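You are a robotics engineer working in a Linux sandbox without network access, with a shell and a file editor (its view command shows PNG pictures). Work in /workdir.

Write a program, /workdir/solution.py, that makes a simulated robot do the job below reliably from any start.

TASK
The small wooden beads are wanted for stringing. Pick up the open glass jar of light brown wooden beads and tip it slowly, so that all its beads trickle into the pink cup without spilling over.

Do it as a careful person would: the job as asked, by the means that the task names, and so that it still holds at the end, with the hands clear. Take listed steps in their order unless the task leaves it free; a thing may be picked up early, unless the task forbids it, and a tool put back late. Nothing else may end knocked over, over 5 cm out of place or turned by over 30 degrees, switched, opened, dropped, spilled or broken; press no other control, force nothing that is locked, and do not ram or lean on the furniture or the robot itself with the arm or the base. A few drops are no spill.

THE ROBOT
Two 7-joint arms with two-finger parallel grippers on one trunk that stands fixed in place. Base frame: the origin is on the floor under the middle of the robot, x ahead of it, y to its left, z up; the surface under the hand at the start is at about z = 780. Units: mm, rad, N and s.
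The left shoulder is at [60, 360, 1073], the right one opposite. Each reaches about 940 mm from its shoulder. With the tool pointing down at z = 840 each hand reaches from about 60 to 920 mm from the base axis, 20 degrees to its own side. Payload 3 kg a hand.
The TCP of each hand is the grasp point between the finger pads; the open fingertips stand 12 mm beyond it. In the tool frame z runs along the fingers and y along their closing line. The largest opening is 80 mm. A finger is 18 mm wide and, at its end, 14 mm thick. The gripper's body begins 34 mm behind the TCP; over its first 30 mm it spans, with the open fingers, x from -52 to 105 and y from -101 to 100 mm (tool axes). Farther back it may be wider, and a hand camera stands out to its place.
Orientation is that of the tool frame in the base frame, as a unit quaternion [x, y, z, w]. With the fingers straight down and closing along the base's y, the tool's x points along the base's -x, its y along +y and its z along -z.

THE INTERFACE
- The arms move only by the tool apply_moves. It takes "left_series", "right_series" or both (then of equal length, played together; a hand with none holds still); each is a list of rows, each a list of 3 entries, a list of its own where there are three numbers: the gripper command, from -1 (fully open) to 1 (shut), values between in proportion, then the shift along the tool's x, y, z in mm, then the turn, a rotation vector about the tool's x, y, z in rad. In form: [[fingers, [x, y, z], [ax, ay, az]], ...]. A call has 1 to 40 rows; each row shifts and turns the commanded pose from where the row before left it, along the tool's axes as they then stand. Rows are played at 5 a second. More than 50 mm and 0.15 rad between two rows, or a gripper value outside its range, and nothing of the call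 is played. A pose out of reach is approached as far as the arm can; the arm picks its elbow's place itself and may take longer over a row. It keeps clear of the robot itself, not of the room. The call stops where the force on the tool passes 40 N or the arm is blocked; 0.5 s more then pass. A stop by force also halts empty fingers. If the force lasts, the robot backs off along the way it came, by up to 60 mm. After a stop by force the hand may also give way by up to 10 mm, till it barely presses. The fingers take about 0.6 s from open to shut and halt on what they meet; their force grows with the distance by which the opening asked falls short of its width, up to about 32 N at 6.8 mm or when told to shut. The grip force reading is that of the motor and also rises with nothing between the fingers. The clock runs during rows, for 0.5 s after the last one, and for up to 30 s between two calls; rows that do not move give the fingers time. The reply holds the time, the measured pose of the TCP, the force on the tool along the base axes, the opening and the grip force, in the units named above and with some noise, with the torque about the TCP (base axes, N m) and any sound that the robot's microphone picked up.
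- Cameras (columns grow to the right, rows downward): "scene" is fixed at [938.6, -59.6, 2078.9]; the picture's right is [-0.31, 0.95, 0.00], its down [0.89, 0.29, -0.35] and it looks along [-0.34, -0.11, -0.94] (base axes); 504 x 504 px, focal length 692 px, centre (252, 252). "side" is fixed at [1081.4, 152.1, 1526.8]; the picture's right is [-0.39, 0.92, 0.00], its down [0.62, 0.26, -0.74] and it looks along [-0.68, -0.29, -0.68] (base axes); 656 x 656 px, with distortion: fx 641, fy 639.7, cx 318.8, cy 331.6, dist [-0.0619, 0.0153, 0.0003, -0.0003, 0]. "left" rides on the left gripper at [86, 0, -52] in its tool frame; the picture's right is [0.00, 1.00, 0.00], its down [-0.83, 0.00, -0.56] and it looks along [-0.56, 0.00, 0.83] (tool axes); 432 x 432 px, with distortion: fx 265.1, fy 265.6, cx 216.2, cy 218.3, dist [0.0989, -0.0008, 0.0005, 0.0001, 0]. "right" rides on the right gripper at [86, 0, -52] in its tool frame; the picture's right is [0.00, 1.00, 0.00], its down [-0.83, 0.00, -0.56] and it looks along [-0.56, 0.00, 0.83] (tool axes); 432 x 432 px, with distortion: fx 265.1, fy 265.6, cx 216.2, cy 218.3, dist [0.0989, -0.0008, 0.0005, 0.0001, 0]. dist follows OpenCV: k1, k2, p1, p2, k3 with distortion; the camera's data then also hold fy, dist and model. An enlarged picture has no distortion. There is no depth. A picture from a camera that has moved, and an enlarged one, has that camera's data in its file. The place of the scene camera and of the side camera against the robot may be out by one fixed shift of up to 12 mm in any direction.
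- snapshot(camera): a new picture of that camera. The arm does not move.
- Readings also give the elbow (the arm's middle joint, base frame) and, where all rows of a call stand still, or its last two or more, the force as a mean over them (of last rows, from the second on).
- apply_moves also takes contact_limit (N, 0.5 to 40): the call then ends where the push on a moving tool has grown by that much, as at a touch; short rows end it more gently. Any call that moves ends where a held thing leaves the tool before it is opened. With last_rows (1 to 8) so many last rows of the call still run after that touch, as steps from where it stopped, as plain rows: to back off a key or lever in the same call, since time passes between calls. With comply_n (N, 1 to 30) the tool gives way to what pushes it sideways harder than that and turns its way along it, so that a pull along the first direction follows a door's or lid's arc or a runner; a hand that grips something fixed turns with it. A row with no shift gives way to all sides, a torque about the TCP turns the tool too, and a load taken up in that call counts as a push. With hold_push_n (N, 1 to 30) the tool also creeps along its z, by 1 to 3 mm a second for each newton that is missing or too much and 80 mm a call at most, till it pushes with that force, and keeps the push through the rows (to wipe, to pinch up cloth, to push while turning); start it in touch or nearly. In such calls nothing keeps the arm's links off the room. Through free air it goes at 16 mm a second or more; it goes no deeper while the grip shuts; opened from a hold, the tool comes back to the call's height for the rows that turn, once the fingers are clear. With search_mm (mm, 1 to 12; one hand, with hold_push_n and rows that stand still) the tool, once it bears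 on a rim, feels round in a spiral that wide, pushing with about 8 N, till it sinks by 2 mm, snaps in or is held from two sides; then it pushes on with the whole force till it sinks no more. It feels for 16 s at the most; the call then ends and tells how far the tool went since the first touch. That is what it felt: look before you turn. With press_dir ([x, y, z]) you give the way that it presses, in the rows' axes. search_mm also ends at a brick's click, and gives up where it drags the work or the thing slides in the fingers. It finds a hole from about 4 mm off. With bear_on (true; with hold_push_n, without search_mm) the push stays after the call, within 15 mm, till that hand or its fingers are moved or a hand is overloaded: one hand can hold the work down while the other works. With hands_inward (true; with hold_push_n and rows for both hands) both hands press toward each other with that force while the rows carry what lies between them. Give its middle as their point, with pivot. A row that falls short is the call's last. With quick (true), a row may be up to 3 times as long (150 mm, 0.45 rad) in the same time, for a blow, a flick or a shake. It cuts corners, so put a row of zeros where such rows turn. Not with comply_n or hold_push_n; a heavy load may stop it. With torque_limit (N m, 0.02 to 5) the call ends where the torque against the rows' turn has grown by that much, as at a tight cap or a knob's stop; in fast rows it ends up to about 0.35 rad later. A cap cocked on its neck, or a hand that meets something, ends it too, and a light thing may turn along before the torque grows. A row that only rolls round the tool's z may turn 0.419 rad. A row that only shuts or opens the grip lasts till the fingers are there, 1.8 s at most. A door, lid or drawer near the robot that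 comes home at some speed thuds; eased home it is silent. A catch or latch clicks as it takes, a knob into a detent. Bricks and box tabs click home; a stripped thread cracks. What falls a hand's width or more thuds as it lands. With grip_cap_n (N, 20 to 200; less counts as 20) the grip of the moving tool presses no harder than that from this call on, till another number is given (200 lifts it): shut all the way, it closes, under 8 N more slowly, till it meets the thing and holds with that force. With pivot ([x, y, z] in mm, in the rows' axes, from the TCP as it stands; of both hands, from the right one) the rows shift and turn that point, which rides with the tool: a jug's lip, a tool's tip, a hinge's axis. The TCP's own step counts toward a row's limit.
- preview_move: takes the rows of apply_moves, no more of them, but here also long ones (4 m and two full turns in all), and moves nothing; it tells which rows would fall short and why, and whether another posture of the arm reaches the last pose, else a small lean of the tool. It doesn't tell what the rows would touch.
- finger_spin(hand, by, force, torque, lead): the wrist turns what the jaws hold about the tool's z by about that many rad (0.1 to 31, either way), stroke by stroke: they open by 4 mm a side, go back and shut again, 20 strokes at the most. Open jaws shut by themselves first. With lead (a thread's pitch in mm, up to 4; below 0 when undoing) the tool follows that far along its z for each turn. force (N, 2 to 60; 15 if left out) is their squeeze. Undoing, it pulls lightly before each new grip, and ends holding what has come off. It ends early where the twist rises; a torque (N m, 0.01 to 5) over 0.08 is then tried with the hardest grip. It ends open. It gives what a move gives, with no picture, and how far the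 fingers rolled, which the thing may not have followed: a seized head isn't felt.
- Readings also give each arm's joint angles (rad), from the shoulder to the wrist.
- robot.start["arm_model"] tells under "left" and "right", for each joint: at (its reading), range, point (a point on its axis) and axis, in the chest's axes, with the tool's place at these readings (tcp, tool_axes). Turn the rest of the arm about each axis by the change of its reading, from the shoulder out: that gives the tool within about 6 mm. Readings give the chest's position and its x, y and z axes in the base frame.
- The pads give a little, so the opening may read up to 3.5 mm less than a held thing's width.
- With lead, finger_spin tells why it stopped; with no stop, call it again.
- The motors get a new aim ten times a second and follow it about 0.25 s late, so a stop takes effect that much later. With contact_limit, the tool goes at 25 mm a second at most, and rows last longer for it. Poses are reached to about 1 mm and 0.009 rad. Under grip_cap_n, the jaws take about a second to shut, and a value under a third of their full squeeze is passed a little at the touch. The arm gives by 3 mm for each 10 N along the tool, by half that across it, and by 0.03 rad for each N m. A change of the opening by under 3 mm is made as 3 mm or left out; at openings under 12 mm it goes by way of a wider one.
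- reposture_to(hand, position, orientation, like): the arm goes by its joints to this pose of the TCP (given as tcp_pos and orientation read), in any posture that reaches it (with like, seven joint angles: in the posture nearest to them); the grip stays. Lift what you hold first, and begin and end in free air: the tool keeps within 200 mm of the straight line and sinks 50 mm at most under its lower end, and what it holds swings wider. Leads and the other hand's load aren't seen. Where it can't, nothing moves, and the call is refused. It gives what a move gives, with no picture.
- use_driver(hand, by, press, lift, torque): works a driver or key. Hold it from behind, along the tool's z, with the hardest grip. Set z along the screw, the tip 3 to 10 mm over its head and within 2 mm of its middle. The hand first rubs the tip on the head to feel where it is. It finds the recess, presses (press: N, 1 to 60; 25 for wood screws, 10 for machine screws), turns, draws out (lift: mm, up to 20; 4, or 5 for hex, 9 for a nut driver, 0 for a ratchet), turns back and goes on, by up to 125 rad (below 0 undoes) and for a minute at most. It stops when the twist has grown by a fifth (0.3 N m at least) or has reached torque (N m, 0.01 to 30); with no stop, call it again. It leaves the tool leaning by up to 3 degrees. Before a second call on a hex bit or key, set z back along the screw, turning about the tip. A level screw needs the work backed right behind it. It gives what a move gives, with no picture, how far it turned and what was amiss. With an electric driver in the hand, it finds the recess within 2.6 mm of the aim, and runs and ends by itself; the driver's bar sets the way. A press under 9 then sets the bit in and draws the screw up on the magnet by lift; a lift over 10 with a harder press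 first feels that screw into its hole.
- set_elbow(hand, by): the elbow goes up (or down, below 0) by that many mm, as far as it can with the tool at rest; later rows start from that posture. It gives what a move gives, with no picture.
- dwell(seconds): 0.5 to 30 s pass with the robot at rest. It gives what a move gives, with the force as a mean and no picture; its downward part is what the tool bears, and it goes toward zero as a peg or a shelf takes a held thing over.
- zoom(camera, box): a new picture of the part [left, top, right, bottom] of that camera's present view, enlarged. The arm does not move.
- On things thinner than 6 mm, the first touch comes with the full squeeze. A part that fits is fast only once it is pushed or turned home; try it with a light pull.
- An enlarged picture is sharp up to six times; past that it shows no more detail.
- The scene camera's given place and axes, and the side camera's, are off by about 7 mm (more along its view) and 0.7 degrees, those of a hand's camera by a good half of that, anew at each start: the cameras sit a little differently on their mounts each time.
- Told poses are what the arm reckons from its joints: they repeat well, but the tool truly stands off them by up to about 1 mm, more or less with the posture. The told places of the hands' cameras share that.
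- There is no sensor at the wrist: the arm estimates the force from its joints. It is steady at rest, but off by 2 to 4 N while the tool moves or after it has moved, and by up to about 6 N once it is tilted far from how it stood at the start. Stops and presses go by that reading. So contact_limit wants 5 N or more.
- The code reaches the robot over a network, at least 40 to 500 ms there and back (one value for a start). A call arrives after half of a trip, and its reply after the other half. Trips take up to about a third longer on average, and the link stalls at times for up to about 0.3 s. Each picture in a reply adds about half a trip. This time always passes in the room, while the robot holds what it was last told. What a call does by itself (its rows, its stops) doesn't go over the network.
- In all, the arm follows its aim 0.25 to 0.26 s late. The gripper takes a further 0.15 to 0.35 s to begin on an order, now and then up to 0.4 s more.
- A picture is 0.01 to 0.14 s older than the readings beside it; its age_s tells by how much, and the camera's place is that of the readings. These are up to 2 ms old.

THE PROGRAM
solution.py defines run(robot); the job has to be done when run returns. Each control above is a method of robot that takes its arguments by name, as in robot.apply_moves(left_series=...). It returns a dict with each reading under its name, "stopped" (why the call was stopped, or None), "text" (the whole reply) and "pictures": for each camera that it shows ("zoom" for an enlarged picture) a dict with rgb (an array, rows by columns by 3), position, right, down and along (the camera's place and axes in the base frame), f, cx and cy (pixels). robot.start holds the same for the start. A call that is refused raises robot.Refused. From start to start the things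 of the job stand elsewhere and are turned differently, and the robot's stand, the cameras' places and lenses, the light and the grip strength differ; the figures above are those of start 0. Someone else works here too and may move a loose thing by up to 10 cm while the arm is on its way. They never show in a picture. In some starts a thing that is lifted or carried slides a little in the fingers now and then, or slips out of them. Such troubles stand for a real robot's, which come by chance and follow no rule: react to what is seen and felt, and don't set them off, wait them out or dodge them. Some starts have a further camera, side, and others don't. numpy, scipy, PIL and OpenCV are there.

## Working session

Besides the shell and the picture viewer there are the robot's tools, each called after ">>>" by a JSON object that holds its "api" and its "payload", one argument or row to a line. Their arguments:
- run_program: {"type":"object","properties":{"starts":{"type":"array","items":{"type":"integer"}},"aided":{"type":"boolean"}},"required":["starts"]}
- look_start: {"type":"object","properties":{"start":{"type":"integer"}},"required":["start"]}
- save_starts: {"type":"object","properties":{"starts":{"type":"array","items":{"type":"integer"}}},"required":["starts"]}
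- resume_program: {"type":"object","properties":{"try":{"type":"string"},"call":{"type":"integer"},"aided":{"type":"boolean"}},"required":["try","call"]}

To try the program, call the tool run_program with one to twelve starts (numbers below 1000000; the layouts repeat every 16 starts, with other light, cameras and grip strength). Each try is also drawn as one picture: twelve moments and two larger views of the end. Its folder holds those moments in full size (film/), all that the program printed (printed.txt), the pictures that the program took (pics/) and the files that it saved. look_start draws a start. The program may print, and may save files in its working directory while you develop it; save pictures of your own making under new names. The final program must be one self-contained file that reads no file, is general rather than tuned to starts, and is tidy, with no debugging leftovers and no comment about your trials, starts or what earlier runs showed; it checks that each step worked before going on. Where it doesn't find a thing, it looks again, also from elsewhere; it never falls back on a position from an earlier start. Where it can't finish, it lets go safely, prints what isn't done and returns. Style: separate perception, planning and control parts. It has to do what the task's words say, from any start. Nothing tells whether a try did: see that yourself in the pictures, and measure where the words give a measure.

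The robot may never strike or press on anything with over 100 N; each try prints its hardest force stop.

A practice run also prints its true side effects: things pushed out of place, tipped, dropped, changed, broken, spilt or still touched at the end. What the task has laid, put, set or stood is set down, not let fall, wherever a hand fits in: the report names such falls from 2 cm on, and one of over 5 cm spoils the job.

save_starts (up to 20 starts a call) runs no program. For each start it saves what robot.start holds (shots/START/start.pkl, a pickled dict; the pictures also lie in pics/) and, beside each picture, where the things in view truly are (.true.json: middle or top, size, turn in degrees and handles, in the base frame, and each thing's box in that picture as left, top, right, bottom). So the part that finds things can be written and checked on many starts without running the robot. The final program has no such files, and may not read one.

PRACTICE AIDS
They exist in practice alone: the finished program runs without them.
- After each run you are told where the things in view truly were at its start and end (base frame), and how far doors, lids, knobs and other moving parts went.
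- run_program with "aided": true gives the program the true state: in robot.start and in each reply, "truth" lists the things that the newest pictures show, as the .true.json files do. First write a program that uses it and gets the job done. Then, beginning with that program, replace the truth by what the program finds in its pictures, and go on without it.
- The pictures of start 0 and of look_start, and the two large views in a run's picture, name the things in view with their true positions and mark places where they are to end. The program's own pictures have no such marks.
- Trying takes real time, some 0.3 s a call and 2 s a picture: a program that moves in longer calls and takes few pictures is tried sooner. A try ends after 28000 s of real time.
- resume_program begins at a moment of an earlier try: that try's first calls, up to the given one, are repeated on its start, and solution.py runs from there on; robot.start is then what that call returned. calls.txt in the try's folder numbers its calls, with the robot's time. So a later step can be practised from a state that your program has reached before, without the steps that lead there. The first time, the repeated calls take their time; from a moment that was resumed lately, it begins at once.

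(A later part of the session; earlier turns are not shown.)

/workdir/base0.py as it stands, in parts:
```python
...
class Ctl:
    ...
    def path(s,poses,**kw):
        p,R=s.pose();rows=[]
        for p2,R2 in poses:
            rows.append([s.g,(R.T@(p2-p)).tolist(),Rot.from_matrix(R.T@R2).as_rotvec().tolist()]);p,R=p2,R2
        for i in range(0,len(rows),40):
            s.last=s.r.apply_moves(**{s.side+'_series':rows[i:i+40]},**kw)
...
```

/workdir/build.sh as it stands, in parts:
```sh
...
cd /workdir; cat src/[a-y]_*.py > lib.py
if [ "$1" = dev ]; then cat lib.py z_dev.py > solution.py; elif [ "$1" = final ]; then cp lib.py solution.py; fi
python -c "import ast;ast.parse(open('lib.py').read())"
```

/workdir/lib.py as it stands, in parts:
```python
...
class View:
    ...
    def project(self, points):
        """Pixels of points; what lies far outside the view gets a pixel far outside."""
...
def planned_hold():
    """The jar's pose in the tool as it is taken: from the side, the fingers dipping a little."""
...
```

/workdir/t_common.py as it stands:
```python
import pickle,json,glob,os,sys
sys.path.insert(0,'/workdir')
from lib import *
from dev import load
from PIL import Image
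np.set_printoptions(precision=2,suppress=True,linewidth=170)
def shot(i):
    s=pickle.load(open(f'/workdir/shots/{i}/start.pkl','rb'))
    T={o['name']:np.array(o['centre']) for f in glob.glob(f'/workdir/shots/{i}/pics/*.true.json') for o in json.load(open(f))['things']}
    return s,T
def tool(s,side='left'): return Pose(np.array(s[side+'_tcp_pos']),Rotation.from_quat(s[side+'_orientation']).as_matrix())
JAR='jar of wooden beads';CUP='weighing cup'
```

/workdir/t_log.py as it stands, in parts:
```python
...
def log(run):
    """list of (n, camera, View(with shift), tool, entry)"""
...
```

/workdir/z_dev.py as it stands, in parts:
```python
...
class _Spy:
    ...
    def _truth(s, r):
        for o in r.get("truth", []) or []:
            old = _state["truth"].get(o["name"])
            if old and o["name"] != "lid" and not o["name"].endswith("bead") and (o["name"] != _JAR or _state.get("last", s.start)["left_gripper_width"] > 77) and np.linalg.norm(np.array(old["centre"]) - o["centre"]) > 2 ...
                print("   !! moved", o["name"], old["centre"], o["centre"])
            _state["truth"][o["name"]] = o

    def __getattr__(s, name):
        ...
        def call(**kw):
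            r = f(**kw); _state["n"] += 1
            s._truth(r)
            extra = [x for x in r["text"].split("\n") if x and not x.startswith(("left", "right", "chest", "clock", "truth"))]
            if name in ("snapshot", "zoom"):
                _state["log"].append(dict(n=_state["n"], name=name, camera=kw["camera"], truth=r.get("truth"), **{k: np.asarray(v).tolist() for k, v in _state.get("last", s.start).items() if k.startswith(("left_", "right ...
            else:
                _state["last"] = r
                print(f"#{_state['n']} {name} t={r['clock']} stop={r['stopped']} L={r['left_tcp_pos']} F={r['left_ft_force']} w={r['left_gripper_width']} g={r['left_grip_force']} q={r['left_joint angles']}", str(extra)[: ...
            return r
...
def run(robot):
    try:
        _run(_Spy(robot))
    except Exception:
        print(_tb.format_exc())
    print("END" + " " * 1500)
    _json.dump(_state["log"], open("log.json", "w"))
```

```bash
cd /workdir && python - <<'EOF'
s=open('z_dev.py').read()
s=s.replace('''not o["name"].endswith("bead")''','''not o["name"].endswith(("bead", "cord"))''')
s=s.replace('''stop={r['stopped']}''','''stop={str(r['stopped'])[:60]}''').replace('''if x and not x.startswith(("left",''','''if x and not x.startswith(("stopped", "left",''')
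s=s.replace('''print("END" + " " * 1500)''','''print("END")''')
open('z_dev.py','w').write(s)
EOF
for i in 0 1 2 3 4 5; do echo == $i; grep -E 'merit|plan |slipped|beads_left|left the tool|Not done|sound|thud|moved (jar|weigh)|None \(' runs/007_start$i/printed.txt | cut -c1-170; done; grep -E 'measure_hold|apply_moves|find_cup' runs/007_start1/printed.txt | sed 's/q=.*//' | cut -c1-150
```

```text
== 0
   merit 4.26 (32, 17, np.float64(0.4))
   plan grasp: -52.0 (0.4s)
   merit 4.28 (20, 25, np.float64(0.16))
   plan pour: [-102.0, -25.0, -10.0, 0.0] (3.9s)
   [47] find_cup: None (0.1s)
   [48] find_cup: None (0.1s)
   [51] beads_left: 0 (0.0s)
   merit 4.66 (25, 21, np.float64(0.48))
   plan place: [817.7 -88.1 780. ] (0.0s)
== 1
   merit 3.92 (32, 12, np.float64(0.73))
   plan grasp: -49.0 (0.4s)
   merit 4.91 (20, 27, np.float64(0.39))
   plan pour: [-88.0, -45.0, -85.0, 0.0] (4.6s)
   [47] find_cup: None (0.2s)
   merit 4.51 (20, 28, np.float64(0.23))
   plan pour: [-88.0, -45.0, -85.0, 0.0] (2.8s)
   [78] beads_left: 0 (0.0s)
   merit 4.71 (33, 21, np.float64(0.74))
   plan place: [782.9 177.4 780. ] (0.0s)
== 2
   merit 4.47 (32, 19, np.float64(0.44))
   plan grasp: -36.0 (0.4s)
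   merit 4.91 (19, 60, np.float64(0.47))
   plan pour: [-126.0, -45.0, -60.0, 0.0] (4.2s)
   [51] beads_left: 0 (0.0s)
   merit 5.0 (34, 58, np.float64(0.46))
   plan place: [776.1 214.9 780. ] (0.1s)
== 3
   merit 4.92 (32, 25, np.float64(0.54))
   plan grasp: -43.0 (0.4s)
   merit 4.95 (20, 32, np.float64(0.51))
   plan pour: [-125.0, -45.0, -60.0, 0.0] (4.5s)
   [47] find_cup: None (0.1s)
   [51] beads_left: 0 (0.0s)
   merit 5.0 (33, 25, np.float64(0.53))
   plan place: [845.7  87.3 780. ] (0.1s)
== 4
   merit 3.57 (32, 7, np.float64(0.58))
   plan grasp: -62.0 (0.4s)
   merit 4.95 (20, 50, np.float64(0.46))
   plan pour: [-130.0, -45.0, -60.0, 0.0] (3.9s)
   merit 4.95 (20, 44, np.float64(0.49))
   plan pour: [-130.0, -45.0, -60.0, 0.0] (3.2s)
   [71] find_cup: None (0.1s)
   [75] beads_left: 0 (0.0s)
   merit 5.0 (34, 47, np.float64(0.85))
   plan place: [657.4 174.1 780. ] (0.1s)
== 5
   merit 4.84 (32, 30, np.float64(0.98))
   plan grasp: -99.0 (0.4s)
   merit 3.14 (19, 4, np.float64(0.48))
   plan pour: [-102.0, -45.0, -85.0, 0.0] (11.5s)
   [50] beads_left: 0 (0.0s)
   merit 3.44 (31, 6, np.float64(0.75))
   plan place: [608.4  91.1 780. ] (0.0s)
#1 apply_moves t=4.7 stop=None L=[623.0, 247.5, 1139.8] F=[0.1, 0.3, 0.0] w=80.0 g=0.1 
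   [5] find_cup: [ 664.5 -104.9] share 0.96 err [-1.5  0.1] (0.1s)
   [10] find_cup: [ 664.5 -104.8] share 0.96 err [-1.5  0.2] (0.1s)
#11 apply_moves t=13.9 stop=None L=[671.4, 304.1, 941.8] F=[1.6, 2.6, 0.3] w=80.0 g=0.1 
   [13] find_cup: [ 664.6 -105. ] share 0.96 err [-1.4 -0. ] (0.1s)
#14 apply_moves t=16.8 stop=None L=[701.1, 269.9, 865.9] F=[1.0, 2.1, 0.6] w=80.0 g=0.0 
   [16] find_cup: [ 664.7 -104.8] share 0.96 err [-1.3  0.2] (0.1s)
#17 apply_moves t=18.5 stop=None L=[736.8, 228.6, 842.8] F=[2.2, 2.8, -0.3] w=80.0 g=0.0 
   [19] find_cup: [ 664.6 -104.9] share 0.96 err [-1.4  0.1] (0.1s)
#20 apply_moves t=22.2 stop=None L=[779.0, 181.7, 841.4] F=[1.7, 3.3, -0.5] w=80.0 g=0.1 
#22 apply_moves t=24.4 stop=None L=[779.0, 182.0, 841.5] F=[1.4, 3.3, -0.6] w=69.2 g=24.1 
   [23] measure_hold: score 0.44 slide [ 0.  -0.1  0.1] pivot -0.1 tilt 0.2 true tilt 0 err(tool) [0.  0.1 2. ] (1.0s)
#24 apply_moves t=27.1 stop=None L=[779.2, 182.2, 880.9] F=[2.1, 3.0, -2.8] w=69.5 g=24.1 
   [25] measure_hold: score 0.46 slide [-0.1  0.   1.7] pivot -5.0 tilt 4.9 true tilt 0 err(tool) [-1.6  0.7  2. ] (0.7s)
   [26] find_cup: [ 664.5 -104.9] share 0.96 err [-1.5  0.1] (0.1s)
   [27] find_cup: [ 664.5 -104.9] share 0.96 err [-1.5  0.1] (0.1s)
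#28 apply_moves t=36.6 stop=None L=[735.3, -19.2, 882.3] F=[-0.6, 2.5, -1.2] w=69.5 g=24.2 
   [29] measure_hold: score 0.52 slide [-0.3  0.3  1.9] pivot -4.8 tilt 0.3 true tilt 5 err(tool) [-1.9  0.8  2.4] (0.9s)
   [29] find_cup: [ 665.5 -106.1] share 0.62 err [-0.5 -1.1] (0.1s)
#30 apply_moves t=41.5 stop=None L=[730.9, -25.8, 898.5] F=[1.5, 2.0, -2.0] w=69.2 g=23.6 
   [31] measure_hold: score 0.44 slide [ 4.6  0.2 -2.3] pivot -4.4 tilt 29.8 true tilt 27 err(tool) [ 3.4 -0.4 -2. ] (1.0s)
   [31] find_cup: [ 666.4 -106.1] share 0.71 err [ 0.4 -1.1] (0.2s)
#32 apply_moves t=45.7 stop=None L=[737.3, -59.5, 902.3] F=[1.9, 2.1, -2.0] w=69.2 g=24.4 
   [33] measure_hold: score 0.49 slide [-0.7  0.3  1.1] pivot -4.2 tilt 51.8 true tilt 49 err(tool) [-1.3 -0.5  1.3] (0.9s)
   [33] find_cup: [ 667.  -105.2] share 0.58 err [ 1.  -0.2] (0.1s)
#34 apply_moves t=49.3 stop=None L=[724.7, -77.9, 910.1] F=[1.4, 2.0, -1.5] w=69.2 g=24.0 
   [35] measure_hold: score 0.51 slide [ 1.1  0.3 -1.4] pivot -2.1 tilt 66.5 true tilt 65 err(tool) [ 0.5  0.2 -0.1] (1.0s)
   [35] find_cup: [ 666.7 -105.6] share 0.58 err [ 0.7 -0.6] (0.1s)
#36 apply_moves t=54.3 stop=None L=[719.9, -90.5, 909.4] F=[1.3, 1.8, -2.2] w=69.2 g=23.7 
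   [37] measure_hold: score 0.47 slide [ 0.8  0.2 -1.3] pivot -1.9 tilt 79.8 true tilt 78 err(tool) [-0.6 -0.3 -0.7] (1.0s)
   [37] find_cup: [ 666.8 -105.4] share 0.50 err [ 0.8 -0.4] (0.1s)
#38 apply_moves t=59.3 stop=None L=[713.9, -99.7, 909.8] F=[0.5, 1.1, -1.6] w=69.2 g=24.3 
   [39] measure_hold: score 0.46 slide [-3.5 -0.2  1.8] pivot -1.2 tilt 91.5 true tilt 91 err(tool) [-4.3 -1.   3.1] (1.1s)
   [39] find_cup: [ 666.6 -105.5] share 0.50 err [ 0.6 -0.5] (0.1s)
#40 apply_moves t=64.3 stop=None L=[702.3, -103.4, 910.3] F=[1.1, 1.2, -1.7] w=69.2 g=24.4 
   [41] measure_hold: score 0.34 slide [-0.1  1.   1.5] pivot 4.3 tilt 100.4 true tilt 101 err(tool) [-1.2  0.5  2.1] (0.9s)
   [41] find_cup: [ 666.3 -105.2] share 0.46 err [ 0.3 -0.2] (0.1s)
   [42] find_cup: [ 663.6 -105.6] share 0.92 err [-2.4 -0.6] (0.1s)
#43 apply_moves t=69.5 stop=None L=[696.2, -107.1, 915.4] F=[1.1, 2.7, -1.8] w=69.2 g=24.5 
   [44] measure_hold: score 0.39 slide [-0.6 -0.   0.6] pivot 4.2 tilt 115.9 true tilt 116 err(tool) [-1.1  0.3  0.2] (1.1s)
   [44] find_cup: [ 667.7 -106.9] share 0.46 err [ 1.7 -1.9] (0.2s)
   [45] find_cup: [ 663.6 -105.4] share 0.96 err [-2.4 -0.4] (0.1s)
#46 apply_moves t=74.9 stop=None L=[686.9, -109.6, 917.2] F=[1.5, 1.6, -1.2] w=69.2 g=24.1 
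   [47] measure_hold: score 0.46 slide [-2.   0.4  0.6] pivot 4.3 tilt 127.8 true tilt 128 err(tool) [-2.8 -0.   0.7] (1.3s)
   [47] find_cup: None (0.2s)
   [48] find_cup: [ 663.8 -105.2] share 0.92 err [-2.2 -0.2] (0.1s)
#49 apply_moves t=80.6 stop=None L=[675.1, -106.3, 917.2] F=[1.7, 2.5, -0.1] w=69.2 g=23.9 
   [50] measure_hold: score 0.39 slide [-1.9  0.2  0.4] pivot 3.7 tilt 140.4 true tilt 140 err(tool) [-2.8  0.5  1.3] (1.0s)
   [50] find_cup: [ 877.  -409.5] share 0.62 err [ 211.  -304.5] (0.4s)
#51 apply_moves t=87.7 stop=None L=[720.5, -82.8, 910.9] F=[1.2, 1.3, -0.6] w=69.2 g=24.2 
#52 apply_moves t=93.0 stop=None L=[737.7, -22.9, 884.3] F=[-0.2, 2.9, 1.4] w=69.2 g=24.1 
   [53] measure_hold: score 0.44 slide [-1.4  0.1  2.8] pivot 3.3 tilt 0.1 true tilt 1 err(tool) [-1.8  0.2  3.8] (0.9s)
   [54] find_cup: [ 664.7 -104.5] share 1.00 err [-1.3  0.5] (0.1s)
   [55] find_cup: [ 664.6 -104.7] share 1.00 err [-1.4  0.3] (0.1s)
#56 apply_moves t=98.5 stop=None L=[736.1, -18.5, 884.1] F=[-0.1, 2.8, 0.9] w=69.2 g=24.5 
   [57] measure_hold: score 0.43 slide [-0.3  0.1  2.3] pivot -2.2 tilt 5.6 true tilt 1 err(tool) [-1.9 -0.2  2. ] (0.7s)
   [57] find_cup: [ 665.8 -106.1] share 0.58 err [-0.2 -1.1] (0.1s)
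#58 apply_moves t=103.2 stop=None L=[732.4, -25.5, 898.4] F=[0.6, 2.1, -0.6] w=69.2 g=23.7 
   [59] measure_hold: score 0.39 slide [ 5.   0.1 -1.9] pivot -2.5 tilt 30.0 true tilt 26 err(tool) [ 3.1  0.2 -2.8] (1.1s)
   [59] find_cup: [ 666.1 -106.4] share 0.71 err [ 0.1 -1.4] (0.2s)
#60 apply_moves t=107.5 stop=None L=[736.4, -58.4, 902.2] F=[0.8, 2.9, -1.6] w=69.2 g=23.7 
   [61] measure_hold: score 0.48 slide [-0.4  0.4  1.8] pivot -2.8 tilt 52.3 true tilt 48 err(tool) [-1.9  0.   1.2] (0.7s)
   [61] find_cup: [ 666.6 -105.1] share 0.54 err [ 0.6 -0.1] (0.1s)
#62 apply_moves t=111.0 stop=None L=[724.2, -78.2, 911.7] F=[0.5, 1.9, -0.3] w=69.2 g=24.1 
   [63] measure_hold: score 0.51 slide [-0.8  0.3  2. ] pivot -2.5 tilt 67.9 true tilt 63 err(tool) [-2.5 -0.2  0.7] (0.8s)
   [63] find_cup: [ 667.  -105.2] share 0.54 err [ 1.  -0.2] (0.1s)
#64 apply_moves t=115.8 stop=None L=[718.0, -88.9, 911.9] F=[1.4, 0.7, -1.4] w=69.2 g=24.0 
   [65] measure_hold: score 0.49 slide [-0.6  0.2  2.5] pivot -1.4 tilt 79.0 true tilt 73 err(tool) [-2.8 -0.3 -0.2] (0.9s)
   [65] find_cup: [ 666.7 -105.3] share 0.50 err [ 0.7 -0.3] (0.1s)
#66 apply_moves t=120.8 stop=None L=[711.7, -96.7, 911.7] F=[1.1, 1.5, -1.6] w=69.2 g=24.0 
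   [67] measure_hold: score 0.52 slide [-1.7  0.3  1.1] pivot 0.5 tilt 90.5 true tilt 86 err(tool) [-3.3  0.3 -0.8] (0.9s)
   [67] find_cup: [ 666.6 -105.4] share 0.50 err [ 0.6 -0.4] (0.1s)
#68 apply_moves t=125.7 stop=None L=[704.5, -104.7, 911.6] F=[1.7, 1.3, -1.8] w=69.2 g=24.0 
   [69] measure_hold: score 0.43 slide [-1.7  0.2  1.7] pivot -0.5 tilt 105.0 true tilt 99 err(tool) [-3.8 -0.2 -1.2] (0.8s)
   [69] find_cup: [ 667.9 -105.5] share 0.50 err [ 1.9 -0.5] (0.1s)
#70 apply_moves t=130.5 stop=None L=[694.8, -107.3, 913.7] F=[2.3, 1.3, -2.5] w=69.2 g=23.8 
   [71] measure_hold: score 0.45 slide [-1.6  0.3  0.4] pivot -2.6 tilt 117.3 true tilt 110 err(tool) [-3.4 -0.3 -2.5] (1.3s)
   [71] find_cup: [ 668.1 -106.3] share 0.50 err [ 2.1 -1.3] (0.2s)
#72 apply_moves t=135.9 stop=None L=[686.0, -108.9, 917.3] F=[1.7, 1.8, -0.3] w=69.2 g=24.4 
   [73] measure_hold: score 0.45 slide [-0.8 -0.1 -0.6] pivot -2.1 tilt 127.5 true tilt 121 err(tool) [-2.8 -0.5 -3.6] (0.8s)
   [73] find_cup: [ 668.2 -108.4] share 0.54 err [ 2.2 -3.4] (0.1s)
#74 apply_moves t=140.8 stop=None L=[677.3, -106.3, 918.6] F=[-0.1, 2.9, -0.5] w=69.2 g=23.8 
   [75] measure_hold: score 0.43 slide [-0.9  0.4 -0. ] pivot -1.5 tilt 139.8 true tilt 133 err(tool) [-3.1 -0.1 -2.7] (1.0s)
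   [75] find_cup: [ 669.3 -111.9] share 0.54 err [ 3.3 -6.9] (0.1s)
#76 apply_moves t=145.3 stop=None L=[669.3, -103.3, 919.5] F=[-1.7, 1.4, 0.2] w=69.2 g=24.1 
   [78] measure_hold: score 0.39 slide [-3.5  0.2  3. ] pivot -1.1 tilt 149.7 true tilt 143 err(tool) [-5.4 -0.2  0.4] (1.1s)
#79 apply_moves t=154.4 stop=None L=[716.0, -85.6, 912.8] F=[1.0, 1.6, -1.0] w=69.2 g=23.7 
#80 apply_moves t=160.0 stop=None L=[738.6, -19.0, 886.1] F=[-0.6, 1.2, 0.6] w=69.2 g=23.7 
   [81] measure_hold: score 0.48 slide [-0.9  0.6  3.3] pivot 2.4 tilt 3.9 true tilt 9 err(tool) [-1.8  0.6  1.3] (0.9s)
   [82] find_cup: [ 664.6 -104.5] share 1.00 err [-1.4  0.5] (0.1s)
#83 apply_moves t=164.8 stop=None L=[777.7, 183.6, 885.2] F=[2.1, 1.8, -1.1] w=69.2 g=24.1 
   [84] measure_hold: score 0.45 slide [-0.2  0.2  2.3] pivot 1.5 tilt 1.2 true tilt 5 err(tool) [-1.7  0.5  0.7] (0.8s)
#85 apply_moves t=167.3 stop=None L=[778.1, 183.5, 853.0] F=[2.7, 2.9, -1.5] w=69.2 g=24.0 
   [86] measure_hold: score 0.45 slide [0.1 0.1 2.1] pivot 1.4 tilt 0.3 true tilt 6 err(tool) [-1.5  0.9  0.4] (0.8s)
#87 apply_moves t=170.9 stop=stopped in row 10 (left hand): the force on the tool changed by as much as was asked; the commanded pose now lies on the 
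#88 apply_moves t=172.6 stop=None L=[777.6, 183.7, 843.9] F=[1.9, 2.8, 0.0] w=80.0 g=0.1 
#89 apply_moves t=175.8 stop=None L=[671.9, 307.6, 1071.3] F=[2.7, 1.6, -1.1] w=80.0 g=0.0 
```

```bash
cd /workdir && for i in 0 2 3 4 5; do echo == $i; grep -E 'measure_hold|find_cup' runs/007_start$i/printed.txt | sed -e 's/measure_hold: //' -e 's/([0-9.]*s)//' | cut -c1-130 | awk '/find_cup/{ if ($0 ~ /None/ || $0 ~ /err.*[0-9][0-9]\./ || $0 ~ /err.*[4-9]\./) print; next} {print}'; done
```

```text
== 0
   [23] score 0.46 slide [-0.5  0.3 -0.3] pivot 0.2 tilt 0.3 true tilt 0 err(tool) [ 0.  -0.2  0.4] 
   [25] score 0.42 slide [ 1.9  0.5 -3.9] pivot -7.5 tilt 7.6 true tilt 0 err(tool) [ 1.1  0.6 -5. ] 
   [29] score 0.48 slide [ 0.3 -0.1 -0.9] pivot -1.0 tilt 6.8 true tilt 8 err(tool) [-0.  -0.2 -1. ] 
   [31] score 0.45 slide [ 1.5  0.7 -4.1] pivot -7.5 tilt 35.9 true tilt 29 err(tool) [ 0.6  0.4 -5.3] 
   [33] score 0.50 slide [ 2.   0.7 -3.8] pivot -7.3 tilt 52.1 true tilt 46 err(tool) [ 0.4  0.1 -4.5] 
   [35] score 0.47 slide [ 1.7  0.5 -3.3] pivot -7.7 tilt 68.1 true tilt 61 err(tool) [-0.4  0.1 -5.2] 
   [37] score 0.41 slide [ 1.1  0.6 -3.6] pivot -7.7 tilt 80.0 true tilt 73 err(tool) [ 0.1  0.6 -5. ] 
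   [39] score 0.34 slide [ 4.   0.4 -2.3] pivot -2.1 tilt 87.1 true tilt 85 err(tool) [ 3.   0.9 -2.3] 
   [41] score 0.27 slide [ 1.7  0.5 -3.9] pivot -7.6 tilt 108.9 true tilt 102 err(tool) [ 0.5  0.6 -5.1] 
   [41] score 0.27 slide [ 1.7  0.5 -3.9] pivot -7.6 tilt 108.9 true tilt 102 err(tool) [ 0.5  0.6 -5.1] 
   [43] score 0.30 slide [-3.2  0.5 -0.6] pivot -1.5 tilt 115.5 true tilt 114 err(tool) [-4.   0.4 -1. ] 
   [43] score 0.30 slide [-3.2  0.5 -0.6] pivot -1.5 tilt 115.5 true tilt 114 err(tool) [-4.   0.4 -1. ] 
   [45] score 0.42 slide [-0.2  1.  -0.4] pivot 0.4 tilt 126.1 true tilt 126 err(tool) [-0.5  0.3  0. ] 
   [45] find_cup: [ 545.9 -248.6] share 0.54 err [4.9 2.4] 
   [47] score 0.41 slide [ 0.4  1.2 -0.7] pivot -0.3 tilt 140.9 true tilt 140 err(tool) [-1.   0.8 -0.3] 
   [47] find_cup: None 
   [48] find_cup: None 
   [51] score 0.38 slide [ 3.2  0.6 -1.3] pivot 0.5 tilt 148.9 true tilt 149 err(tool) [ 2.6  0.6 -1.1] 
   [54] score 0.44 slide [ 1.5  0.7 -4.2] pivot -7.4 tilt 7.8 true tilt 0 err(tool) [ 1.   1.  -5.6] 
   [57] score 0.45 slide [ 0.5  0.6 -0.9] pivot -0.6 tilt 6.6 true tilt 7 err(tool) [ 0.3  0.2 -1.3] 
   [59] score 0.42 slide [ 3.2  0.5 -1.3] pivot 0.2 tilt 0.9 true tilt 1 err(tool) [ 4.  -0.1 -1.3] 
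== 2
   [23] score 0.51 slide [-1.   0.2 -0.3] pivot -0.1 tilt 0.0 true tilt 0 err(tool) [0.1 0.1 0. ] 
   [25] score 0.45 slide [-1.2 -0.2 -0.1] pivot 0.3 tilt 0.4 true tilt 0 err(tool) [ 0.3 -0.5 -0.2] 
   [29] score 0.50 slide [-0.9  0.2 -0.2] pivot -0.0 tilt 0.6 true tilt 1 err(tool) [-0.2 -0.4 -0.1] 
   [31] score 0.48 slide [-0.6 -0.4  0.5] pivot 0.3 tilt 29.7 true tilt 30 err(tool) [-0.7 -0.1 -0.3] 
   [33] score 0.49 slide [-1.3 -0.1  0.4] pivot 0.1 tilt 51.7 true tilt 52 err(tool) [-0.2  1.  -0.2] 
   [35] score 0.51 slide [-1.2  0.   0.5] pivot 0.1 tilt 68.2 true tilt 68 err(tool) [0.2 0.4 0.4] 
   [37] score 0.50 slide [-1.3  0.3  0.4] pivot 0.4 tilt 79.8 true tilt 80 err(tool) [0.6 0.2 0.3] 
   [39] score 0.44 slide [-0.9  0.3  0.4] pivot 0.5 tilt 92.1 true tilt 92 err(tool) [-0.1  0.6 -0.7] 
   [41] score 0.41 slide [-0.7 -0.2  1.8] pivot 0.7 tilt 103.5 true tilt 104 err(tool) [0.7 0.5 0. ] 
   [43] score 0.42 slide [-2.8  0.9  2. ] pivot -0.9 tilt 117.2 true tilt 116 err(tool) [-1.9  0.6 -0.4] 
   [45] score 0.43 slide [-0.3  0.3  1.7] pivot 0.0 tilt 127.3 true tilt 127 err(tool) [ 0.6  0.9 -0.2] 
   [47] score 0.53 slide [-3.3  0.2  2.1] pivot -0.1 tilt 140.2 true tilt 140 err(tool) [-1.5  0.4  0.2] 
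   [47] find_cup: [ 507.9 -107.1] share 0.46 err [ 1.9 -6.1] 
   [48] find_cup: [501.6 -99. ] share 0.58 err [-4.4  2. ] 
   [51] score 0.47 slide [-3.8  0.3  2.9] pivot 0.4 tilt 149.8 true tilt 150 err(tool) [-2.9  0.9  0.5] 
   [54] score 0.50 slide [-0.7 -0.   1.4] pivot 2.0 tilt 2.0 true tilt 3 err(tool) [ 0.4 -0.3 -1.3] 
   [57] score 0.45 slide [-0.8 -0.1  1.6] pivot 2.3 tilt 0.6 true tilt 1 err(tool) [-0.3  0.  -0.6] 
   [59] score 0.46 slide [-0.3  0.   1.4] pivot 1.8 tilt 0.6 true tilt 1 err(tool) [ 0.9 -0.4 -0.7] 
== 3
   [5] find_cup: [ 526.6 -101.4] share 0.96 err [4.6 3.6] 
   [10] find_cup: [ 526.5 -101.6] share 1.00 err [4.5 3.4] 
   [13] find_cup: [ 526.4 -101.8] share 1.00 err [4.4 3.2] 
   [16] find_cup: [ 526.5 -101.6] share 0.96 err [4.5 3.4] 
   [19] find_cup: [ 526.7 -101.5] share 1.00 err [4.7 3.5] 
   [23] score 0.53 slide [-0.5  0.   0.7] pivot -0.3 tilt 0.2 true tilt 0 err(tool) [-0.1  0.5  0.4] 
   [25] score 0.51 slide [-0.7 -0.3  0.3] pivot 0.3 tilt 0.3 true tilt 0 err(tool) [-0.7 -0.   0.6] 
   [26] find_cup: [ 526.6 -101.4] share 1.00 err [4.6 3.6] 
   [27] find_cup: [ 526.6 -101.6] share 1.00 err [4.6 3.4] 
   [29] score 0.54 slide [-4.1 -0.2  1.8] pivot -3.3 tilt 3.6 true tilt 4 err(tool) [ 0.2 -0.   0.7] 
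   [31] score 0.51 slide [-4.1 -0.6  1.6] pivot -3.3 tilt 30.0 true tilt 30 err(tool) [ 0.2 -0.4  1.4] 
   [33] score 0.47 slide [-4.5 -0.5  1.7] pivot -3.3 tilt 51.8 true tilt 52 err(tool) [0.2 0.3 1.1] 
   [35] score 0.49 slide [-3.8 -0.3  1.6] pivot -3.5 tilt 68.2 true tilt 68 err(tool) [ 1.1 -0.4  0.1] 
   [37] score 0.48 slide [-3.4 -0.7  1. ] pivot -2.2 tilt 79.0 true tilt 78 err(tool) [ 0.9 -0.8 -0.3] 
   [39] score 0.44 slide [-2.3 -0.7  1.9] pivot 0.1 tilt 90.5 true tilt 91 err(tool) [ 2.1 -0.8  1.1] 
   [41] score 0.42 slide [-3.8 -0.2  1.5] pivot -1.2 tilt 104.8 true tilt 105 err(tool) [ 0.1 -0.7  0.4] 
   [43] score 0.49 slide [-4.  -0.4 -0.3] pivot -6.1 tilt 119.3 true tilt 116 err(tool) [ 0.1 -0.5 -2.7] 
   [45] score 0.46 slide [-5.1 -0.4  2. ] pivot -1.3 tilt 124.8 true tilt 123 err(tool) [-1.9 -0.4 -0.6] 
   [45] find_cup: [ 521.5 -109.1] share 0.67 err [-0.5 -4.1] 
   [47] score 0.59 slide [-5.6  0.1  1.7] pivot -1.6 tilt 140.0 true tilt 138 err(tool) [-2.4 -0.8 -0.6] 
   [47] find_cup: None 
   [48] find_cup: [ 526.4 -102.1] share 0.79 err [4.4 2.9] 
   [51] score 0.48 slide [-5.8 -0.4  1.7] pivot -1.3 tilt 150.0 true tilt 148 err(tool) [-2.4 -1.1 -0.4] 
   [54] score 0.53 slide [-2.9 -0.5  1.6] pivot 2.0 tilt 3.5 true tilt 5 err(tool) [-0.3 -0.5 -0.3] 
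   [55] find_cup: [ 527.  -101.5] share 1.00 err [5.  3.5] 
   [57] score 0.48 slide [-3.1 -0.2  1.6] pivot 2.1 tilt 0.4 true tilt 1 err(tool) [ 0.1  0.6 -0. ] 
   [59] score 0.49 slide [-2.9  0.1  1.4] pivot 2.3 tilt 0.3 true tilt 1 err(tool) [-0.1  0.6 -0.4] 
== 4
   [4] find_cup: [ 449.7 -101.3] share 1.00 err [-3.3  4.7] 
   [9] find_cup: [ 449.7 -101.3] share 1.00 err [-3.3  4.7] 
   [12] find_cup: [ 449.7 -101.2] share 1.00 err [-3.3  4.8] 
   [15] find_cup: [ 449.7 -101.4] share 1.00 err [-3.3  4.6] 
   [18] find_cup: [ 449.7 -101.4] share 1.00 err [-3.3  4.6] 
   [22] score 0.54 slide [ 0.6  0.2 -0.5] pivot 0.3 tilt 0.3 true tilt 0 err(tool) [ 0.2  0.3 -0.4] 
   [24] score 0.51 slide [0.1 0.3 0.2] pivot 0.9 tilt 0.8 true tilt 0 err(tool) [-0.3  0.3  0.1] 
   [25] find_cup: [ 449.6 -101.3] share 1.00 err [-3.4  4.7] 
   [26] find_cup: [ 449.6 -101.2] share 1.00 err [-3.4  4.8] 
   [28] score 0.50 slide [ 0.6 -0.1 -0.4] pivot 0.5 tilt 0.6 true tilt 1 err(tool) [-0.2 -0.6  0.1] 
   [30] score 0.51 slide [ 0.2 -0.2  0.1] pivot 0.3 tilt 29.9 true tilt 30 err(tool) [-0.3 -0.3  0.1] 
   [32] score 0.53 slide [-0.   0.2 -1.2] pivot -0.2 tilt 52.3 true tilt 52 err(tool) [-0.2 -0.2 -0.2] 
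   [34] score 0.50 slide [ 0.6 -0.  -0.7] pivot -0.1 tilt 67.9 true tilt 68 err(tool) [ 0.6 -0.1  0.1] 
   [36] score 0.49 slide [ 0.8 -0.3 -0.5] pivot 0.5 tilt 79.5 true tilt 80 err(tool) [ 0.1 -0.3  0.3] 
   [38] score 0.46 slide [ 0.3  0.2 -0. ] pivot 0.4 tilt 92.5 true tilt 93 err(tool) [-0.2  0.4  0.1] 
   [40] score 0.42 slide [ 0.4  0.2 -0.1] pivot 0.5 tilt 103.7 true tilt 104 err(tool) [0.2 0.6 0.7] 
   [42] score 0.45 slide [ 0.6 -0.   0. ] pivot 0.2 tilt 116.2 true tilt 116 err(tool) [ 0.3 -0.4  0.1] 
   [44] score 0.50 slide [-1.   0.2 -0.3] pivot -1.6 tilt 129.0 true tilt 128 err(tool) [-1.9  0.3 -1.1] 
   [46] score 0.56 slide [-1.3  0.3 -0.2] pivot -1.3 tilt 140.3 true tilt 139 err(tool) [-2.6  0.3 -0.4] 
   [46] find_cup: [ 448.3 -122.1] share 0.58 err [ -4.7 -16.1] 
   [49] score 0.51 slide [0.4 0.1 0.1] pivot -0.6 tilt 0.9 true tilt 2 err(tool) [ 0.7 -0.1 -0.4] 
   [50] find_cup: [ 450.2 -101.4] share 1.00 err [-2.8  4.6] 
   [51] find_cup: [ 450.3 -101.3] share 1.00 err [-2.7  4.7] 
   [53] score 0.51 slide [ 0.7 -0.4 -0.1] pivot -0.3 tilt 0.4 true tilt 1 err(tool) [ 0.6 -0.6 -0.1] 
   [55] score 0.49 slide [ 0.4 -0.2 -0. ] pivot -0.2 tilt 29.8 true tilt 30 err(tool) [ 0.  -0.1 -0.4] 
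   [57] score 0.52 slide [ 0.8  0.2 -0.7] pivot -0.7 tilt 52.7 true tilt 52 err(tool) [ 0.3 -0.4 -1.1] 
   [59] score 0.45 slide [ 0.3 -0.2 -0. ] pivot 4.5 tilt 64.2 true tilt 65 err(tool) [-0.4 -0.1  0.2] 
   [61] score 0.47 slide [ 0.7 -0.4  0.4] pivot 4.5 tilt 79.8 true tilt 80 err(tool) [0.6 0.  0.3] 
   [63] score 0.43 slide [ 0.4 -0.2  0.6] pivot 4.6 tilt 92.0 true tilt 93 err(tool) [-0. -0. -0.] 
   [65] score 0.46 slide [-1.5  0.2  1.6] pivot 4.1 tilt 104.5 true tilt 105 err(tool) [-2.2  0.3  0.7] 
   [67] score 0.47 slide [-2.6  0.   1.7] pivot 4.4 tilt 115.9 true tilt 116 err(tool) [-2.5  0.5  1.3] 
   [69] score 0.49 slide [-1.6  0.   0.8] pivot 2.5 tilt 128.9 true tilt 128 err(tool) [-2.4  0.6  0.2] 
   [71] score 0.54 slide [-2.4 -0.3  1.4] pivot 3.6 tilt 139.2 true tilt 139 err(tool) [-2.7 -0.1  0.7] 
   [71] find_cup: None 
   [75] score 0.38 slide [-2.2 -0.2  1. ] pivot 3.2 tilt 150.5 true tilt 150 err(tool) [-2.7  0.4  0.8] 
   [78] score 0.52 slide [ 0.5 -0.5 -0.1] pivot 2.8 tilt 0.4 true tilt 1 err(tool) [ 0.4 -0.5 -0.9] 
   [79] find_cup: [ 450.2 -101.3] share 1.00 err [-2.8  4.7] 
   [81] score 0.44 slide [-4.7  0.2  2.9] pivot 2.2 tilt 0.8 true tilt 1 err(tool) [ 0.7 -0.   0.5] 
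   [83] score 0.47 slide [-5.3  0.6  2.6] pivot 2.3 tilt 0.3 true tilt 1 err(tool) [-0.1  0.1  0.1] 
== 5
   [4] find_cup: [626.2 -63. ] share 0.96 err [3.2 4. ] 
   [9] find_cup: [626.3 -63. ] share 0.96 err [3.3 4. ] 
   [12] find_cup: [626.3 -63. ] share 1.00 err [3.3 4. ] 
   [15] find_cup: [626.3 -63. ] share 1.00 err [3.3 4. ] 
   [22] score 0.51 slide [-0.4  0.1 -0.9] pivot -0.1 tilt 0.3 true tilt 0 err(tool) [ 0.3  0.2 -0.3] 
   [24] score 0.49 slide [-0.8  0.2 -0.9] pivot 0.5 tilt 0.6 true tilt 0 err(tool) [0.6 0.3 0.4] 
   [28] score 0.47 slide [-1.2  0.1 -0.8] pivot 0.3 tilt 0.4 true tilt 1 err(tool) [0.5 0.5 0.4] 
   [30] score 0.45 slide [ 2.   0.3 -2.1] pivot 0.5 tilt 29.9 true tilt 31 err(tool) [ 3.1  0.5 -0.6] 
   [32] score 0.50 slide [-0.2 -0.2 -1.4] pivot -0.1 tilt 52.5 true tilt 53 err(tool) [ 0.9  0.5 -0.2] 
   [34] score 0.52 slide [-0.6 -0.1 -1. ] pivot 0.1 tilt 67.6 true tilt 68 err(tool) [0.1 0.1 0.6] 
   [36] score 0.48 slide [ 0.1 -0.1 -0.8] pivot 0.3 tilt 80.3 true tilt 81 err(tool) [ 0.7  0.1 -0.4] 
   [38] score 0.46 slide [-0.2 -0.3 -0.8] pivot 0.2 tilt 92.0 true tilt 93 err(tool) [0.4 0.2 0.4] 
   [40] score 0.42 slide [ 0.  -0.1 -1.4] pivot -1.0 tilt 104.9 true tilt 105 err(tool) [ 1.1  0.8 -1. ] 
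   [42] score 0.46 slide [-2.   0.3 -1.2] pivot -2.0 tilt 116.7 true tilt 116 err(tool) [-1.3  0.5 -0.3] 
   [44] score 0.49 slide [-1.7 -0.1 -1.1] pivot -1.9 tilt 127.8 true tilt 127 err(tool) [-1.3 -0.6 -0.8] 
   [46] score 0.54 slide [-1.9 -0.4 -1.3] pivot -1.8 tilt 139.9 true tilt 139 err(tool) [-1.  -0.6 -1.3] 
   [46] find_cup: [621.5 -76.2] share 0.42 err [-1.5 -9.2] 
   [50] score 0.51 slide [-2.3 -0.2 -1. ] pivot -1.9 tilt 150.0 true tilt 149 err(tool) [-1.9 -0.5 -0.2] 
   [53] score 0.49 slide [-0.  -0.3 -1.6] pivot -1.0 tilt 0.7 true tilt 2 err(tool) [-0.2 -0.1 -0.7] 
   [54] find_cup: [626.9 -62.3] share 1.00 err [3.9 4.7] 
   [56] score 0.49 slide [-0.  -0.1 -1.5] pivot -0.9 tilt 0.2 true tilt 1 err(tool) [ 0.9  0.4 -0.8] 
   [58] score 0.51 slide [-0.6  0.  -1.3] pivot -0.8 tilt 0.3 true tilt 1 err(tool) [-0.1 -0.2 -0.6] 
```

```bash
cd /workdir && cat > /tmp/e1.py <<'EOF'
import sys; sys.path.insert(0,"/workdir")
from t_log import *
rows=[]
for run in sys.argv[1:]:
    L=log(run);ims=[]
    lf=[e for e in L if e['cam']=='left' and e['raw']['left_gripper_width']<77]
    def tilt(e): return np.degrees(np.arccos((e['tool']@planned_hold()).rot[2,2]))
    for t in (0,92,116,128,150):
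        e=min(lf[:14],key=lambda e:abs(tilt(e)-t));ims.append(cv2.resize(e['view'].rgb.astype(np.uint8),(300,300),interpolation=cv2.INTER_AREA))
    e=L[-1];v=e['view'];c=np.array([x for x in L if CUP in x['T']][-1]['T'][CUP]['centre']);u=v.project(c).astype(int)
    im=np.pad(v.rgb.astype(np.uint8),((60,60),(60,60),(0,0)))[u[1]+10:u[1]+110,u[0]+10:u[0]+110];ims.append(cv2.resize(im,(300,300),interpolation=cv2.INTER_CUBIC))
    r=np.hstack(ims);cv2.putText(r,run,(3,14),0,0.5,(255,0,0),1);rows.append(r)
Image.fromarray(np.vstack(rows)).save('/workdir/view/m1.png')
EOF
python /tmp/e1.py 007_start0 007_start1 007_start2 007_start3 007_start4 007_start5
```

```text
(no output)
```

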